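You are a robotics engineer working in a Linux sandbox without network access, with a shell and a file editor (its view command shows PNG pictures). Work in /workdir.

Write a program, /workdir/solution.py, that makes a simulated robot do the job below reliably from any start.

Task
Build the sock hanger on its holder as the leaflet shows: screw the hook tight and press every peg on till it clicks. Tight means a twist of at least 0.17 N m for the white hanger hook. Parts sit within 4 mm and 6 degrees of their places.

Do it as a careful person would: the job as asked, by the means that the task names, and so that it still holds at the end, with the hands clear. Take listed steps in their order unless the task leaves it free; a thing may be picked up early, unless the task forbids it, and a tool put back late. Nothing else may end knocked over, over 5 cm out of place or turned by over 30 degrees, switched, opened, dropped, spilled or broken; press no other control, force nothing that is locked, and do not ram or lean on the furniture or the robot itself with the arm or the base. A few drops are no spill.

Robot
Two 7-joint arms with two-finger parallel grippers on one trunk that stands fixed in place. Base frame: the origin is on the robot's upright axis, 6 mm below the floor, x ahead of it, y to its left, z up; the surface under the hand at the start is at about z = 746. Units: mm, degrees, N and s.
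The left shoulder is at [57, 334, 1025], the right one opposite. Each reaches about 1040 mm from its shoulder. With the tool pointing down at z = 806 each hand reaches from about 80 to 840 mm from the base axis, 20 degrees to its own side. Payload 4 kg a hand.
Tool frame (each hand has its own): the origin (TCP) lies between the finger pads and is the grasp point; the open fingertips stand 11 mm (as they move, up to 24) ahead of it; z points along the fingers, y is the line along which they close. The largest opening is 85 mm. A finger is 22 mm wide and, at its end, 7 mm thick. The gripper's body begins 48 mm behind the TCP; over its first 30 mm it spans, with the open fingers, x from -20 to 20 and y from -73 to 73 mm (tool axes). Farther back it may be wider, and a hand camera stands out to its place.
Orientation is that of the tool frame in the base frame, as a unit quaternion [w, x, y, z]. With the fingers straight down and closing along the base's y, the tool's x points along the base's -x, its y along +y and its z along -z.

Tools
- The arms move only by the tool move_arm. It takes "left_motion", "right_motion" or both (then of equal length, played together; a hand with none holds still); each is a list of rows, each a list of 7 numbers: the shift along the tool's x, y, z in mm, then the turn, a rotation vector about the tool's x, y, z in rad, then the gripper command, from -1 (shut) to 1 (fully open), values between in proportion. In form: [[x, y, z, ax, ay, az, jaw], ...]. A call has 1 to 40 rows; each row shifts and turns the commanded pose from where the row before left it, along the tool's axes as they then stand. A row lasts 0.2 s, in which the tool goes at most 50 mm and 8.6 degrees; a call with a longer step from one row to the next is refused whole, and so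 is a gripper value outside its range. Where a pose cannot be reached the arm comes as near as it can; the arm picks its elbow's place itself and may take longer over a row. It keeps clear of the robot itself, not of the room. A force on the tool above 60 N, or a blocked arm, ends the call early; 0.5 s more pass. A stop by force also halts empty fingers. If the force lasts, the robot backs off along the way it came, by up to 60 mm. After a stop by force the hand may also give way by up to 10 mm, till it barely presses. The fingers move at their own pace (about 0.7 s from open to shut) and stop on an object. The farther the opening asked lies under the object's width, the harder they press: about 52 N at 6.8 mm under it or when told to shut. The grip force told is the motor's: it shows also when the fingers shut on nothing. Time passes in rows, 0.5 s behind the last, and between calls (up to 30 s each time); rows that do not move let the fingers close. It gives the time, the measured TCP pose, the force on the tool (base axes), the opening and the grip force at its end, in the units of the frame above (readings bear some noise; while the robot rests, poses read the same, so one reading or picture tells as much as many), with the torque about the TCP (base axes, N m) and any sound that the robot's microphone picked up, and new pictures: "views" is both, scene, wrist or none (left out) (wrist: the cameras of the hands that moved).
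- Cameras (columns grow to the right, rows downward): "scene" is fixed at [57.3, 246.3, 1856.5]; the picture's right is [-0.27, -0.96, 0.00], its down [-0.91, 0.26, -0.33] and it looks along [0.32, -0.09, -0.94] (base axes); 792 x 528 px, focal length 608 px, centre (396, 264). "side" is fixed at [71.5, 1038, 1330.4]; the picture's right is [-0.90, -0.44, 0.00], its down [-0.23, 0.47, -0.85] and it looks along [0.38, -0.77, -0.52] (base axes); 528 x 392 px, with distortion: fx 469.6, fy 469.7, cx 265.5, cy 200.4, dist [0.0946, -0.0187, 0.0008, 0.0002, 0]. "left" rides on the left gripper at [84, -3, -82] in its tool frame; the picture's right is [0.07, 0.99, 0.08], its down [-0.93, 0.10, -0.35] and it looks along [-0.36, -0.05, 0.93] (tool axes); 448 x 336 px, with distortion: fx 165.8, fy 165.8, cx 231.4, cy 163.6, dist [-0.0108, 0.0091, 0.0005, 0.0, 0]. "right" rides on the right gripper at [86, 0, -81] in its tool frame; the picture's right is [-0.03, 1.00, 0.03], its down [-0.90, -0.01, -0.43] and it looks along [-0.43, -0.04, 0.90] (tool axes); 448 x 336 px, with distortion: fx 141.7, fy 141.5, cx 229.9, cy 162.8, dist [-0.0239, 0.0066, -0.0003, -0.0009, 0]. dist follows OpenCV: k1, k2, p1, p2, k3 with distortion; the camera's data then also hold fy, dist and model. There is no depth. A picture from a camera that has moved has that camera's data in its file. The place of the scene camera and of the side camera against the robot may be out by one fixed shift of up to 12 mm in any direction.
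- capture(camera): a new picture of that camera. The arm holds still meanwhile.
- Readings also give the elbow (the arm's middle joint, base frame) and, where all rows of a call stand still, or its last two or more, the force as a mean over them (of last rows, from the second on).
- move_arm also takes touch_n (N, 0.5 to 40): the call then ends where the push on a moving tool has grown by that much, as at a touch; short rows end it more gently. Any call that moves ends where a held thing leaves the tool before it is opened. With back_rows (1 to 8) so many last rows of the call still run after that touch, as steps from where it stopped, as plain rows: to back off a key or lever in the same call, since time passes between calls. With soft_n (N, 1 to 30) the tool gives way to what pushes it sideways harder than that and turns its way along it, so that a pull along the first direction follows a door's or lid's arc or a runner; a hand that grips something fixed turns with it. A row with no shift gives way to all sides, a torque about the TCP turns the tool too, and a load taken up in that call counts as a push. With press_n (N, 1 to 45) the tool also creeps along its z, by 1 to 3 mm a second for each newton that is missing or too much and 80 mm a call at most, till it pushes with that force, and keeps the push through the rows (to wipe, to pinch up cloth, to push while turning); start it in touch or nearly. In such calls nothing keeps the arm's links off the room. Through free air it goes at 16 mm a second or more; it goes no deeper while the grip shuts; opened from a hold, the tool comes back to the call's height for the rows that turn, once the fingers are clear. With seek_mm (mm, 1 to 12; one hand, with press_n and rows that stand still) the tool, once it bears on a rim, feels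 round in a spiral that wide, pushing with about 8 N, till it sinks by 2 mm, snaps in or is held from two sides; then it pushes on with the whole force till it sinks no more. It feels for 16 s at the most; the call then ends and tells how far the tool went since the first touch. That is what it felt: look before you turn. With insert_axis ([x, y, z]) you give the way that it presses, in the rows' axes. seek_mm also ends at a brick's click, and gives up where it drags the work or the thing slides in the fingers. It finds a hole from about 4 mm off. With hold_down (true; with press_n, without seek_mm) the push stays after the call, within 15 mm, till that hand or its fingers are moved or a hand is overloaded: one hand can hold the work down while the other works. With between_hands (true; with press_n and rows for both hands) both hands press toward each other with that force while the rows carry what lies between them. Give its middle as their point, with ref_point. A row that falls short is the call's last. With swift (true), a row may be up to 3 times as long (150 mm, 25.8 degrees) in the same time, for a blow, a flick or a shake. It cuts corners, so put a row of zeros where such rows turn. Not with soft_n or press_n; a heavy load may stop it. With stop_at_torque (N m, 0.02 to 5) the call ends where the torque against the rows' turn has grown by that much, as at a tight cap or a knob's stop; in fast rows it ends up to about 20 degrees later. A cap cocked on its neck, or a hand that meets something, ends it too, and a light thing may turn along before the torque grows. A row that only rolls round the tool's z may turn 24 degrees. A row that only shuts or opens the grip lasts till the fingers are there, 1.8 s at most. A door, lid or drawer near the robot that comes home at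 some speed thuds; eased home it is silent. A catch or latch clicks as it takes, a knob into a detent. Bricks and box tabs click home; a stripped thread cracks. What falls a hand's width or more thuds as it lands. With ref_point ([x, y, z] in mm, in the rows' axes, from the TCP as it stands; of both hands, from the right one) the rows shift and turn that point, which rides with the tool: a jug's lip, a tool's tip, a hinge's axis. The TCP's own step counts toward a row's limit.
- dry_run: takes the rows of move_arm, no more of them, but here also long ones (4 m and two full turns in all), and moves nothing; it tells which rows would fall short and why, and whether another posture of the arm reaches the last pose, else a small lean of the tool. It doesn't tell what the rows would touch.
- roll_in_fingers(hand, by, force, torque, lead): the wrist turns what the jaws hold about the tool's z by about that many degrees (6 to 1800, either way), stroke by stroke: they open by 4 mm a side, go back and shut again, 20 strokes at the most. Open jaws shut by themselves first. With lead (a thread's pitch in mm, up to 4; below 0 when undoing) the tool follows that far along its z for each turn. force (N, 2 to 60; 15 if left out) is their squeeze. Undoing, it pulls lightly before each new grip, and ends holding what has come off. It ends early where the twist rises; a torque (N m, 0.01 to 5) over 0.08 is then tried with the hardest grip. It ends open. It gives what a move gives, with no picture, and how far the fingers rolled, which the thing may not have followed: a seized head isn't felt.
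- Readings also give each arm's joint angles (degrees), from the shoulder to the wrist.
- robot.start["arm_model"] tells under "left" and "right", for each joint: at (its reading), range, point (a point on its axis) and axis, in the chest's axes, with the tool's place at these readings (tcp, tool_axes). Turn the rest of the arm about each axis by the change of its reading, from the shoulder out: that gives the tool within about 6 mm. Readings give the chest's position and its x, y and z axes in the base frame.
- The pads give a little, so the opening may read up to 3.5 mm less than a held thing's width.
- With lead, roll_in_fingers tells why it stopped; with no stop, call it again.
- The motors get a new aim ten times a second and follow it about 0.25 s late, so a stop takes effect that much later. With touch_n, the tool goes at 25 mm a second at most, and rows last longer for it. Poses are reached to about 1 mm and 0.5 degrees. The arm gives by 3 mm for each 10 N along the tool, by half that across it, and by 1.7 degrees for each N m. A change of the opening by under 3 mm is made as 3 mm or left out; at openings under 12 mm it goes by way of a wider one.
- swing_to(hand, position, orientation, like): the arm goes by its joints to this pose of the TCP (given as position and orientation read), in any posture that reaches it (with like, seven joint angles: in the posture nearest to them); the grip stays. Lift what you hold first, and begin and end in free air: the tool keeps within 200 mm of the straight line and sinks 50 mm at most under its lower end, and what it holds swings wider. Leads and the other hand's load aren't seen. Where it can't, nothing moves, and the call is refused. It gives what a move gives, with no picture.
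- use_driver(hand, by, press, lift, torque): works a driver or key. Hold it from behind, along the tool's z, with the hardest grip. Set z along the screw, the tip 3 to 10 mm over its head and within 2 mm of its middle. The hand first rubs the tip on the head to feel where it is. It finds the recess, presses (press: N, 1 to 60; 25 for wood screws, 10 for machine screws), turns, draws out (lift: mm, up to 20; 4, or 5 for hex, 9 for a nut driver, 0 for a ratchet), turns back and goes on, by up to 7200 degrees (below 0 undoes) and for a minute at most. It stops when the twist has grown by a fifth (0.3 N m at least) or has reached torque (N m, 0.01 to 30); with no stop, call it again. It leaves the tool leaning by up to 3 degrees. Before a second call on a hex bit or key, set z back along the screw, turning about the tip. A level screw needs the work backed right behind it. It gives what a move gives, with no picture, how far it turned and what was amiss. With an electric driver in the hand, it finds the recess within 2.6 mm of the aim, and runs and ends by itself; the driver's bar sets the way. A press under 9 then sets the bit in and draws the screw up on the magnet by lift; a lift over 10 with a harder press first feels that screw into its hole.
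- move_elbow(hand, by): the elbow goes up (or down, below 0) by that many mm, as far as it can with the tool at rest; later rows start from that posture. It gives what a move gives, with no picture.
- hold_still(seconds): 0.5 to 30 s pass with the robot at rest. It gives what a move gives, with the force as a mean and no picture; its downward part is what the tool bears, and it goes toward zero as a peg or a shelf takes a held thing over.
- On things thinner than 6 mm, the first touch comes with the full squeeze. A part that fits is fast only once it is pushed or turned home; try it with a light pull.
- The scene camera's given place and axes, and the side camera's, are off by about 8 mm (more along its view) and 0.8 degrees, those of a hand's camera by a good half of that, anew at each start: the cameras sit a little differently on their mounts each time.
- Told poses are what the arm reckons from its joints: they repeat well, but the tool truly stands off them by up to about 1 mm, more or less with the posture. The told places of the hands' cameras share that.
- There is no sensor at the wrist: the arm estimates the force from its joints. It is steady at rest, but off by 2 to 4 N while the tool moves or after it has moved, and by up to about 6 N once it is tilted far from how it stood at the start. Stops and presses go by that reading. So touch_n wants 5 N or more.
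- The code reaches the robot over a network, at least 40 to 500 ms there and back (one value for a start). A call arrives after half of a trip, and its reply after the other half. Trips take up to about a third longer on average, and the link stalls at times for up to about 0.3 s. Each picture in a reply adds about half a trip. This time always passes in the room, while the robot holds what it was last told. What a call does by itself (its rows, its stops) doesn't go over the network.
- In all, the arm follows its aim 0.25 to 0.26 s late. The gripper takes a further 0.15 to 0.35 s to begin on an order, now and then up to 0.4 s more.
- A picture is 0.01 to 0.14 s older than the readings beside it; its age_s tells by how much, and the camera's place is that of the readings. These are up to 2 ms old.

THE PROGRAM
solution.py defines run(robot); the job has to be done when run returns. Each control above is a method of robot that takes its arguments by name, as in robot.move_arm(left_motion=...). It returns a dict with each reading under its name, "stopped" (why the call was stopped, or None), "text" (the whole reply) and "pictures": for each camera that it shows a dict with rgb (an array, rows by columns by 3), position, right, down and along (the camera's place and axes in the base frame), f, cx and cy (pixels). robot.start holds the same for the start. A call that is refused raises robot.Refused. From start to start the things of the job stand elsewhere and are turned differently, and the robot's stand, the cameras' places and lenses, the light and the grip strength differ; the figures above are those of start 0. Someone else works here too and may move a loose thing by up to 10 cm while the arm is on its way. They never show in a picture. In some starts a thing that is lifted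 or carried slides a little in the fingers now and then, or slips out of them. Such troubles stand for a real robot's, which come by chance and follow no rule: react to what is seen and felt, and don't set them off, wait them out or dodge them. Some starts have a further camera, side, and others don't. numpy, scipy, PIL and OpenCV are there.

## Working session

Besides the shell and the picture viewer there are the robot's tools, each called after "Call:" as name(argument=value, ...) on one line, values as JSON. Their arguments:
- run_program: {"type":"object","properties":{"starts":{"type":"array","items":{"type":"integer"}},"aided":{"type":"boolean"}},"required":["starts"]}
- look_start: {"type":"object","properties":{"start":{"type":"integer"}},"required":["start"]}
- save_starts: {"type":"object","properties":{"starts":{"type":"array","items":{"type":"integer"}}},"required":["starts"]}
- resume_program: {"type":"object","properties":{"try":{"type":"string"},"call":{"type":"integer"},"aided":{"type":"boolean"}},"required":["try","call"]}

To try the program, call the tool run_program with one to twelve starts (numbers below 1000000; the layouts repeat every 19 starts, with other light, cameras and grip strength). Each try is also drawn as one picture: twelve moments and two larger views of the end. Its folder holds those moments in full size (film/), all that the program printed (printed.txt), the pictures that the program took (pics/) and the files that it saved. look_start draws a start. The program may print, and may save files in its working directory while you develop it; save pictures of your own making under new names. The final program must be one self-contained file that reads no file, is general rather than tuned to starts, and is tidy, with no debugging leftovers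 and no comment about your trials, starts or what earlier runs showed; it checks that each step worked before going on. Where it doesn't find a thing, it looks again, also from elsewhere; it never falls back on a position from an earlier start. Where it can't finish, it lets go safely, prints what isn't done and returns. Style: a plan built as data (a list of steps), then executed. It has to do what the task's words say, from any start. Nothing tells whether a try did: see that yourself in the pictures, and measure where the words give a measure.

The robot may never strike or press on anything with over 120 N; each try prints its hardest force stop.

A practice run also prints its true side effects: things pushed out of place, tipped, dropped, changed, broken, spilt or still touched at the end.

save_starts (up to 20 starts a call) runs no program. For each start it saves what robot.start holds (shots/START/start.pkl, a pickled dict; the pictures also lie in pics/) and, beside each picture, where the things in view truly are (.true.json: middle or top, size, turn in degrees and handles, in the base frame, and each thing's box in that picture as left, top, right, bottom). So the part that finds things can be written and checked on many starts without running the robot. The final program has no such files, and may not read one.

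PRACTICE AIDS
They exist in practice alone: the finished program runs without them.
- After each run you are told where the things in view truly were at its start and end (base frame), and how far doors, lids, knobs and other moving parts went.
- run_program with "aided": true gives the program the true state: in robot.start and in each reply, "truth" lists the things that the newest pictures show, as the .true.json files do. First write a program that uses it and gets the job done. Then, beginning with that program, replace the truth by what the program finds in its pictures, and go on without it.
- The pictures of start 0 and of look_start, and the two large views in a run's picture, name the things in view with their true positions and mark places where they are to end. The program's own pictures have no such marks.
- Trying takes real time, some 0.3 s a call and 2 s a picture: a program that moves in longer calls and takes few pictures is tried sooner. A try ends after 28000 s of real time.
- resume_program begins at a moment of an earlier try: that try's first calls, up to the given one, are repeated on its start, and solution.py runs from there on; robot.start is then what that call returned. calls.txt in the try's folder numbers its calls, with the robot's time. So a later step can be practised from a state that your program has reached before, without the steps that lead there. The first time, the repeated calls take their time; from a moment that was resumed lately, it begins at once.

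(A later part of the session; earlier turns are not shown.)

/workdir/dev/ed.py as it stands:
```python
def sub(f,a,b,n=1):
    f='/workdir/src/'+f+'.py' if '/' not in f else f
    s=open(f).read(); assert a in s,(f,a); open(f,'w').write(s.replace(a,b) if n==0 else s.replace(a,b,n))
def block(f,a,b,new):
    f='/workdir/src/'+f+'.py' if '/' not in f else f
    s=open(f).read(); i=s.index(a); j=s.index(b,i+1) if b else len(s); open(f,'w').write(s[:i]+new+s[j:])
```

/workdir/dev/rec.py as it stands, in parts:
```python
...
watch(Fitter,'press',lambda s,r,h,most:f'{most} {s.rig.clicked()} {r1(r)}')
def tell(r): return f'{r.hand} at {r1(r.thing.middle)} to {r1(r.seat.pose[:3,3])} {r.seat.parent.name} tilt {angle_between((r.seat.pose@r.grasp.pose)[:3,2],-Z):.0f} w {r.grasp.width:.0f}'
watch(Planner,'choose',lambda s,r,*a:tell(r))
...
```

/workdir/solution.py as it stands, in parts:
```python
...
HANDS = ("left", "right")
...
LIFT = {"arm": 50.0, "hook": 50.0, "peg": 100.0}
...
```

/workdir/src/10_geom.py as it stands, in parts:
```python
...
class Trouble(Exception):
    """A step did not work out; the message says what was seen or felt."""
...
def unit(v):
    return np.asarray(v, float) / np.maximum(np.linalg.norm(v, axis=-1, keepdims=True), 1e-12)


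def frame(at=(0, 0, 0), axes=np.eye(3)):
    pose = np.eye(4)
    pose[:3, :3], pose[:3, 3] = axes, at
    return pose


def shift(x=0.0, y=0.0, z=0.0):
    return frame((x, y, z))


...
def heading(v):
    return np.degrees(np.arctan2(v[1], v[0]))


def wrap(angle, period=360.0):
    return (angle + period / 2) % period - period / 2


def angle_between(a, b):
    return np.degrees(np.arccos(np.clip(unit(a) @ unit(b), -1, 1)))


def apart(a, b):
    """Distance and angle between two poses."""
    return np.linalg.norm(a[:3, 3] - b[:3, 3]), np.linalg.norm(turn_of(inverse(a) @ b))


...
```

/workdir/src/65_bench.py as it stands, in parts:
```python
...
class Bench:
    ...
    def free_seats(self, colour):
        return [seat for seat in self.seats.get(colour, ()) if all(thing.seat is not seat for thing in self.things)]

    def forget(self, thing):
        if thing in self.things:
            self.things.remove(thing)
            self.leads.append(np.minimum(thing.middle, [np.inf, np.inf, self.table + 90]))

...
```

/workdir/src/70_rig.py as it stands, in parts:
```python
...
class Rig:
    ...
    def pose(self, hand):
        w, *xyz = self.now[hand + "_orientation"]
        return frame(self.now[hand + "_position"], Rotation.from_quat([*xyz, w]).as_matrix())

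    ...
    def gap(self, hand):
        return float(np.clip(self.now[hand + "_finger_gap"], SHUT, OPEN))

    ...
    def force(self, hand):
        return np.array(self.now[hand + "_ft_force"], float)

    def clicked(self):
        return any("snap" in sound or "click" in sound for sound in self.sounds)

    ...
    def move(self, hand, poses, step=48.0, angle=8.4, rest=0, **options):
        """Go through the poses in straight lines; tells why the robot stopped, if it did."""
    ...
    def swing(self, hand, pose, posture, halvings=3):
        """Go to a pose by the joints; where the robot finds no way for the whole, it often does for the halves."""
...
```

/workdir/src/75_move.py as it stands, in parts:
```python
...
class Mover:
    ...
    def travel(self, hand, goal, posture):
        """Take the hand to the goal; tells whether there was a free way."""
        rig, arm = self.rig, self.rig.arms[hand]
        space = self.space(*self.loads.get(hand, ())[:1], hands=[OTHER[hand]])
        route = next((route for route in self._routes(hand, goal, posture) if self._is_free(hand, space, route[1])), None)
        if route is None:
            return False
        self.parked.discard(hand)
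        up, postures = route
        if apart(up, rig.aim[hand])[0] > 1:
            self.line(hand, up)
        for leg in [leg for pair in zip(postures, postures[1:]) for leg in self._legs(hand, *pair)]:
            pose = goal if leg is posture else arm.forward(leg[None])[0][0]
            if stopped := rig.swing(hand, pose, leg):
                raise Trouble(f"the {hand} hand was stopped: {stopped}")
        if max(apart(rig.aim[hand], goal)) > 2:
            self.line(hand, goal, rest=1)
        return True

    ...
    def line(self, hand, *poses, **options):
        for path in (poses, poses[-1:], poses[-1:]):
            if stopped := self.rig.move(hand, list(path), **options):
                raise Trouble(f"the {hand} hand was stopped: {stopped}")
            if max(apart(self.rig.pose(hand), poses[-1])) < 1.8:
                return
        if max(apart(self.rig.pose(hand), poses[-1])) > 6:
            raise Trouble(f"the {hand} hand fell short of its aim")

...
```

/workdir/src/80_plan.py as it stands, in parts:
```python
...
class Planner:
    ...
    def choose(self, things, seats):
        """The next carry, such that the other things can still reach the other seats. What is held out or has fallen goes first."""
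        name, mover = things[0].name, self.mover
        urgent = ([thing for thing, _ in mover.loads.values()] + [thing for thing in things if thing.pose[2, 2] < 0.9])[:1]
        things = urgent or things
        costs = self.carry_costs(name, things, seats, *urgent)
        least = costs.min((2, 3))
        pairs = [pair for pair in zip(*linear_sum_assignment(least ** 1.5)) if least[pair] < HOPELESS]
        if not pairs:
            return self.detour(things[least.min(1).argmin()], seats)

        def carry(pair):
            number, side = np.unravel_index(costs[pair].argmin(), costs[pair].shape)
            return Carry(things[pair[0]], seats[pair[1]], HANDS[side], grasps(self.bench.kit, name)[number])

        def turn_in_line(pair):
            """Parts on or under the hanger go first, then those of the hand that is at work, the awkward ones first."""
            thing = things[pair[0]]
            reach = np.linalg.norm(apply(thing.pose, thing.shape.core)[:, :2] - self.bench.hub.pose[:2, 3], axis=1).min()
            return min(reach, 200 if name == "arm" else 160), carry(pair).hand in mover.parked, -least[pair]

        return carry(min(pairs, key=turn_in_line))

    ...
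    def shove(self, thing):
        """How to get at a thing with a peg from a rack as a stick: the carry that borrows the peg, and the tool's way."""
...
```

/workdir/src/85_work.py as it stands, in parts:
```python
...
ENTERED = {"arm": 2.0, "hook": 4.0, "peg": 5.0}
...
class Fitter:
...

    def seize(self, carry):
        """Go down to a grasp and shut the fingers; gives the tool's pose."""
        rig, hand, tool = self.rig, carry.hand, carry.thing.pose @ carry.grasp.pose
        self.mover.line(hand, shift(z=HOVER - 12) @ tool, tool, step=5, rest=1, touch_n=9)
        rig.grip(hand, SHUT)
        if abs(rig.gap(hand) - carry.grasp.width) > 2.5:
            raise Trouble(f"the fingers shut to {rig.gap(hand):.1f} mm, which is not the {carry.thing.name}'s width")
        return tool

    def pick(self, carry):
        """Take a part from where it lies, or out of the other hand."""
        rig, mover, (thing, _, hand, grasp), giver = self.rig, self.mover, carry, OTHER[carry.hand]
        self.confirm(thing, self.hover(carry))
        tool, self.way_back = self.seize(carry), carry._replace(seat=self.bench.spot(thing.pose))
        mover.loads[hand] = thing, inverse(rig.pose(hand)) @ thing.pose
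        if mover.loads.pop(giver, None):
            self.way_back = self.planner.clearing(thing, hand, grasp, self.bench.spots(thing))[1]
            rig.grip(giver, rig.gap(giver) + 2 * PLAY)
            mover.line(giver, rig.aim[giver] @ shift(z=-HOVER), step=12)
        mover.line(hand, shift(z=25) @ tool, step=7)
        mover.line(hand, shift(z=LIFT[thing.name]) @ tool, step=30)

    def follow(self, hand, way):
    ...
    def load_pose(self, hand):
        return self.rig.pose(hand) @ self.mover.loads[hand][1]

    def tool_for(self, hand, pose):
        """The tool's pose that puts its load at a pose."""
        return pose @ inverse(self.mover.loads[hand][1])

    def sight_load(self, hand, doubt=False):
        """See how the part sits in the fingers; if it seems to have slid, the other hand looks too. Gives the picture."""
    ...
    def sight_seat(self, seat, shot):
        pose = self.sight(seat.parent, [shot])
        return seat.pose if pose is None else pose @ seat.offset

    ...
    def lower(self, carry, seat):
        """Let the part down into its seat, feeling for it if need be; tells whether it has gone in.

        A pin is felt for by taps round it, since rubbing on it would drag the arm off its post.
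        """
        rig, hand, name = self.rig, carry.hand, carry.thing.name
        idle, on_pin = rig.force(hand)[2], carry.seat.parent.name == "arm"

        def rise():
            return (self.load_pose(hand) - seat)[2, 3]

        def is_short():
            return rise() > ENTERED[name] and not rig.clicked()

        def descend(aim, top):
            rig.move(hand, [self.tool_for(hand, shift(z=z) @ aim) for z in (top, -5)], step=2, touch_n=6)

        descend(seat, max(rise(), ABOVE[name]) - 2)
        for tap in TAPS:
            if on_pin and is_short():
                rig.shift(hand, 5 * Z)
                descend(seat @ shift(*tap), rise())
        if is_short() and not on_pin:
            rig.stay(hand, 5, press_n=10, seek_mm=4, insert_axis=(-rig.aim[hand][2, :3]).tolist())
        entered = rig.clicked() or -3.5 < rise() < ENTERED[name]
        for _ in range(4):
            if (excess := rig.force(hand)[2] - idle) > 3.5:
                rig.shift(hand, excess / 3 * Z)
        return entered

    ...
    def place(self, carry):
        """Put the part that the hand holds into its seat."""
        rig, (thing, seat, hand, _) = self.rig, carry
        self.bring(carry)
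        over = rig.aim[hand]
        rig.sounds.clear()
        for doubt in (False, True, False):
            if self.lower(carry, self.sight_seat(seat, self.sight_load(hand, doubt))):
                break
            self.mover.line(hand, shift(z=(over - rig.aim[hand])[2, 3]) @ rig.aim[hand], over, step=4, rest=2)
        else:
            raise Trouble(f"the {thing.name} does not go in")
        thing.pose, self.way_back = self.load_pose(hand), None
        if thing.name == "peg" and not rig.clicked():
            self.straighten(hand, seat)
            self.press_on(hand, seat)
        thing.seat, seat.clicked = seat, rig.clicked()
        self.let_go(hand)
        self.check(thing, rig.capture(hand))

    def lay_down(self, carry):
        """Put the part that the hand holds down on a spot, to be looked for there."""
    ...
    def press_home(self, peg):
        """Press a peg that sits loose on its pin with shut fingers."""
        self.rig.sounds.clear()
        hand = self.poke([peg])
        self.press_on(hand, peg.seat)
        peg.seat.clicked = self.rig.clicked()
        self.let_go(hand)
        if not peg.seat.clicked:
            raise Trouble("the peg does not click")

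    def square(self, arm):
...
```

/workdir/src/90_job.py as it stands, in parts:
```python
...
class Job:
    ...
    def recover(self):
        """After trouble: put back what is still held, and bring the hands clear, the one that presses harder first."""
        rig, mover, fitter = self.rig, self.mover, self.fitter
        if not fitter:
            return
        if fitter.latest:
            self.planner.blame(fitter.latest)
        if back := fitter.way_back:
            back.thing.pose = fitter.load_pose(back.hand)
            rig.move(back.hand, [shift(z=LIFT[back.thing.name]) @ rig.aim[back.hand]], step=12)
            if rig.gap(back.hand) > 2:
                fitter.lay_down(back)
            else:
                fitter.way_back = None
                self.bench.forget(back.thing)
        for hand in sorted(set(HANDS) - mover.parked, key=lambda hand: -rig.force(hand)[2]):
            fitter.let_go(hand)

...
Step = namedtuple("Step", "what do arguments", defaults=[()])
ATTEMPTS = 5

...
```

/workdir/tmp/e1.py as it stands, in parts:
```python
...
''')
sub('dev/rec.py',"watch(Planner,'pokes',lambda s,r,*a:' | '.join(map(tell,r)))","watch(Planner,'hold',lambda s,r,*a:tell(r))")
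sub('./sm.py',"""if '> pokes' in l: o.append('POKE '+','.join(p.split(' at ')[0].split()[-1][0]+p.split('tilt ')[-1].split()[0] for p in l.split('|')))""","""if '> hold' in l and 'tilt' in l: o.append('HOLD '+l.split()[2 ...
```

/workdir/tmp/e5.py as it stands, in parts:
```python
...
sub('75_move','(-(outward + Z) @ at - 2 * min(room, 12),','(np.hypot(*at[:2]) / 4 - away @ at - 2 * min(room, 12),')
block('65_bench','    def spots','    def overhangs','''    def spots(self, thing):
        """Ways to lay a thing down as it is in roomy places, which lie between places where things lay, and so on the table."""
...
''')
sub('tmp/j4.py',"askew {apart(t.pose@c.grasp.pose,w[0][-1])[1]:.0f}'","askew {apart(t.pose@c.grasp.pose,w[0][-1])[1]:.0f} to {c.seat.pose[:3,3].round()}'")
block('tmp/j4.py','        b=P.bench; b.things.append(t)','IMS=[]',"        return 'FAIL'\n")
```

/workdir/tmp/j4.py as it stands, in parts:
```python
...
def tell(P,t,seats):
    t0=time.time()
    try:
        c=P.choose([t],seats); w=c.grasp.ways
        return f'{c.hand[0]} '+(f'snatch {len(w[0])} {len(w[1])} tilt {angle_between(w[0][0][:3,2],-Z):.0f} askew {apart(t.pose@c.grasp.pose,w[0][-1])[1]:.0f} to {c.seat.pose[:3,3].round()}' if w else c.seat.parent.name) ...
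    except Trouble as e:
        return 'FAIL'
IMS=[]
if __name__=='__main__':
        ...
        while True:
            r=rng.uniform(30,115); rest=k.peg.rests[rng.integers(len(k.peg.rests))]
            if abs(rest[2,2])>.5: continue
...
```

View /workdir/tmp/a.png

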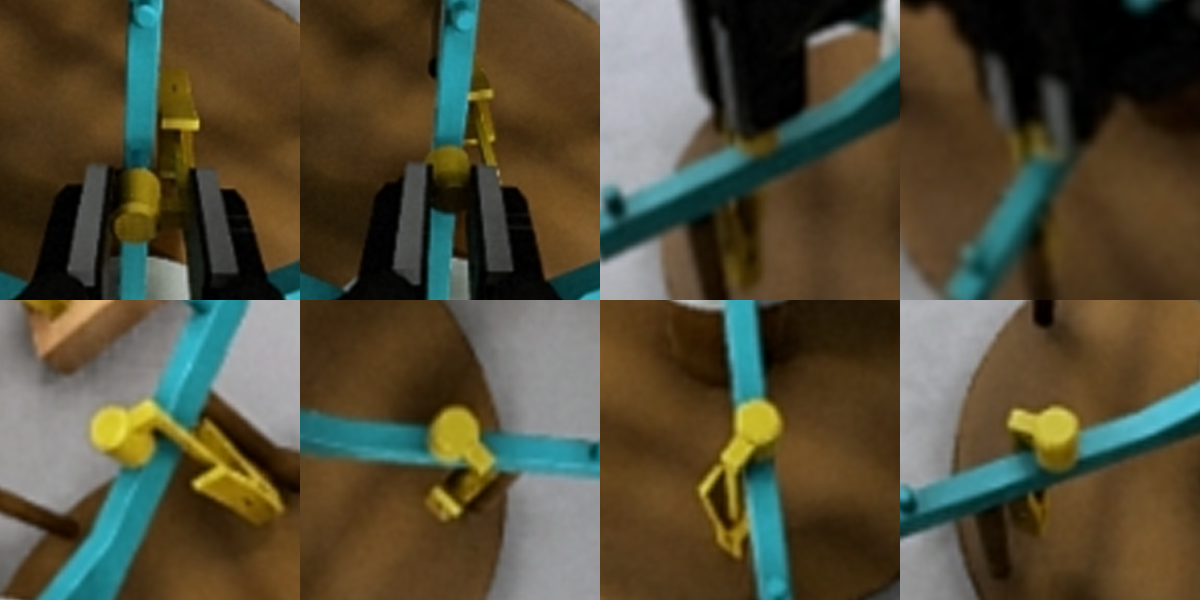

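```bash
cd /workdir && python - <<'E'
import sys; sys.path.insert(0,'dev')
from ed import *
sub('85_work','''        if abs(rig.gap(hand) - carry.grasp.width) > 2.5:
            raise Trouble(f"the fingers shut''','''        if not self.holds(carry):
            raise Trouble(f"the fingers shut''')
sub('85_work','''    def seize(self''','''    def holds(self, carry):
        return abs(self.rig.gap(carry.hand) - carry.grasp.width) < 2.5

    def seize(self''')
sub('85_work','''        mover.line(hand, shift(z=25) @ tool, step=7)
        mover.line(hand, shift(z=LIFT[thing.name]) @ tool, step=30)
''','''        self.lift(carry, tool)

    def lift(self, carry, tool):
        """Lift a gripped part with a light pull at most.

        A peg on a pin is first turned straight, lest a wing hook under the arm; if it still holds fast, it is home.
        """
        rig, (thing, _, hand, _) = self.rig, carry
        if pin := self.bench.pin_under(thing):
            tool = self.tool_for(hand, frame(thing.pose[:3, 3], pin.pose[:3, :3]))
            rig.move(hand, [tool], step=2, angle=4, touch_n=10)
        if not rig.move(hand, [shift(z=LIFT[thing.name]) @ tool], step=5, touch_n=10):
            return
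        if rig.gap(hand) < 2:
            raise Trouble(f"the {thing.name} has left the fingers")
        rig.move(hand, [tool], step=5)
        self.way_back = None
        if pin:
            thing.seat, pin.clicked = pin, True
        else:
            self.bench.forget(thing)
        raise Trouble(f"the {thing.name} holds fast")
''')
sub('85_work','''        idle, on_pin = rig.force(hand)[2], carry.seat.parent.name == "arm"''','''        idle, gap, on_pin = rig.force(hand)[2], rig.gap(hand), carry.seat.parent.name == "arm"''')
sub('85_work','''            return rise() > ENTERED[name] and not rig.clicked()
''','''            return rise() > ENTERED[name] and not rig.clicked() and rig.gap(hand) > max(gap - 2.5, 2)
''')
sub('85_work','''            if self.lower(carry, self.sight_seat(seat, self.sight_load(hand, doubt))):
                break
''','''            entered = self.lower(carry, self.sight_seat(seat, self.sight_load(hand, doubt)))
            if not self.holds(carry):
                self.way_back = None
                self.bench.forget(thing)
                raise Trouble(f"the {thing.name} has slipped from the fingers at its seat")
            if entered:
                break
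''')
sub('85_work','''        if not peg.seat.clicked:
            raise Trouble("the peg does not click")''','''        if not peg.seat.clicked:
            peg.seat = None
            raise Trouble("the peg does not click")''')
sub('65_bench','''    def forget(self''','''    def pin_under(self, thing):
        """The free seat on whose pin a peg hangs, however it is turned."""
        return next((seat for seat in self.free_seats(thing.colour) if thing.name == "peg" and apart(seat.pose, thing.pose)[0] < 7), None)

    def forget(self''')
sub('80_plan','''        urgent = ([thing for thing, _ in mover.loads.values()] + [thing for thing in things if thing.pose[2, 2] < 0.9])[:1]
        things = urgent or things
''','''        fallen = [thing for thing in things if thing.pose[2, 2] < 0.9 or self.bench.pin_under(thing)]
        urgent = ([thing for thing, _ in mover.loads.values()] + fallen)[:1]
        things = urgent or things
        if pin := self.bench.pin_under(things[0]):
            seats = [pin]
''')
block('90_job','        if back := fitter.way_back:','        for hand in sorted(set(HANDS)','''        if back := fitter.way_back:
            back.thing.pose, up = fitter.load_pose(back.hand), shift(z=LIFT[back.thing.name]) @ rig.aim[back.hand]
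            if rig.gap(back.hand) > 2 and not rig.move(back.hand, [up], step=5, touch_n=14):
                fitter.lay_down(back)
            else:
                fitter.way_back = None
                self.bench.forget(back.thing)
''')
sub('90_job','ATTEMPTS = 5','ATTEMPTS = 8')
sub('75_move','''            if stopped := rig.swing(hand, pose, leg):
                raise Trouble(f"the {hand} hand was stopped: {stopped}")
''','''            try:
                stopped = rig.swing(hand, pose, leg)
            except rig.robot.Refused:
                return False
            if stopped:
                raise Trouble(f"the {hand} hand was stopped: {stopped}")
''')
sub('75_move','''                return
        if max(apart(self.rig.pose(hand), poses[-1])) > 6:''','''                return
            if np.linalg.norm(self.rig.force(hand)) > 14:
                raise Trouble(f"the {hand} hand meets something")
        if max(apart(self.rig.pose(hand), poses[-1])) > 6:''')
sub('tmp/j4.py',"c=P.choose([t],seats); w=c.grasp.ways","""c=P.choose([t],seats)
        if not c.hand:
            c,w=P.shove(t); d=(w[-1]-w[-2])[:3,3]; t.pose=shift(*unit(d)*(SHOVE-6))@t.pose
            return f'shove {c.hand[0]} tilt {angle_between(w[0][:3,2],-Z):.0f} along {wrap(heading(d)-t.heading,180):.0f} way {len(w)} r {np.linalg.norm((t.middle-P.bench.hub.pose[:3,3])[:2]):.0f} {time.time()-t0:.0f}s; '+tell(P,t,seats)
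        w=c.grasp.ways""")
sub('tmp/j4.py',"r=rng.uniform(30,115)","r=rng.uniform(25,80)")
sub('dev/rec.py',"def tell(r): return f'","def tell(r): return 'SHOVE' if not r.hand else f'")
E
OMP_NUM_THREADS=1 timeout 550 python tmp/j4.py 0 9 > tmp/o1 2>&1 & OMP_NUM_THREADS=1 timeout 550 python tmp/j4.py 1 10; wait; cat tmp/o1
```

```text
8 6 r 71 r snatch 7 9 tilt 50 askew 0 to [ 406. -210.  749.] 30s
1 0 r 50 shove r tilt 45 along -30 way 5 r 73 67s; shove l tilt 37 along 30 way 9 r 107 67s; shove l tilt 28 along 30 way 6 r 142 52s; l snatch 6 5 tilt 0 askew 20 to [642. 368. 767.] 25s
17 2 r 78 shove l tilt 25 along -30 way 9 r 94 47s; shove l tilt 25 along 0 way 6 r 105 41s; r snatch 6 8 tilt 50 askew 0 to [ 350.    6. 1131.] 19s
17 3 r 78 shove r tilt 25 along -60 way 9 r 113 49s; r snatch 7 7 tilt 24 askew 40 to [ 532. -273.  764.] 22s
9 5 r 75 l snatch 6 8 tilt 62 askew 20 to [ 473. -155. 1120.] 25s
16 5 r 60 r snatch 6 8 tilt 62 askew 50 to [634. 241. 741.] 25s
hook17 l snatch 7 3 tilt 0 askew 0 to [598. 170. 786.] 19s
16 7 r 76 r snatch 7 11 tilt 36 askew 0 to [464. 273. 742.] 25s
15 6 r 41 shove l tilt 45 along -30 way 5 r 48 64s; shove r tilt 45 along -30 way 9 r 73 93s; shove r tilt 25 along -60 way 7 r 109 57s; r snatch 10 6 tilt 20 askew 40 to [ 404. -333.  766.] 23s
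8 0 r 61 shove r tilt 25 along -0 way 5 r 63 61s; shove l tilt 13 along 90 way 11 r 98 49s; l snatch 7 6 tilt 20 askew 30 to [459. 346. 749.] 30s
16 1 r 54 l snatch 6 10 tilt 62 askew 0 to [343. 253. 748.] 23s
```

```bash
cd /workdir && ls && wc -l src/*.py && cat b.sh
```

```text
b.sh
crop.py
dev
lg.sh
lq.sh
mont.py
pg.py
pics
runs
short.sh
shots
showlog.py
sk.py
sl.py
sm.py
solution.py
src
src_v1
start0
tmp
    89 src/10_geom.py
   115 src/20_kin.py
   191 src/25_shapes.py
   115 src/30_pic.py
   146 src/40_fit.py
    90 src/50_holder.py
    61 src/55_leaflet.py
    98 src/60_find.py
   161 src/65_bench.py
   119 src/70_rig.py
   178 src/75_move.py
   254 src/80_plan.py
   422 src/85_work.py
   202 src/90_job.py
  2241 total
cd /workdir; cat src/*.py dev/rec.py $1 > solution.py; python -c "import ast;ast.parse(open('/workdir/solution.py').read())"
```

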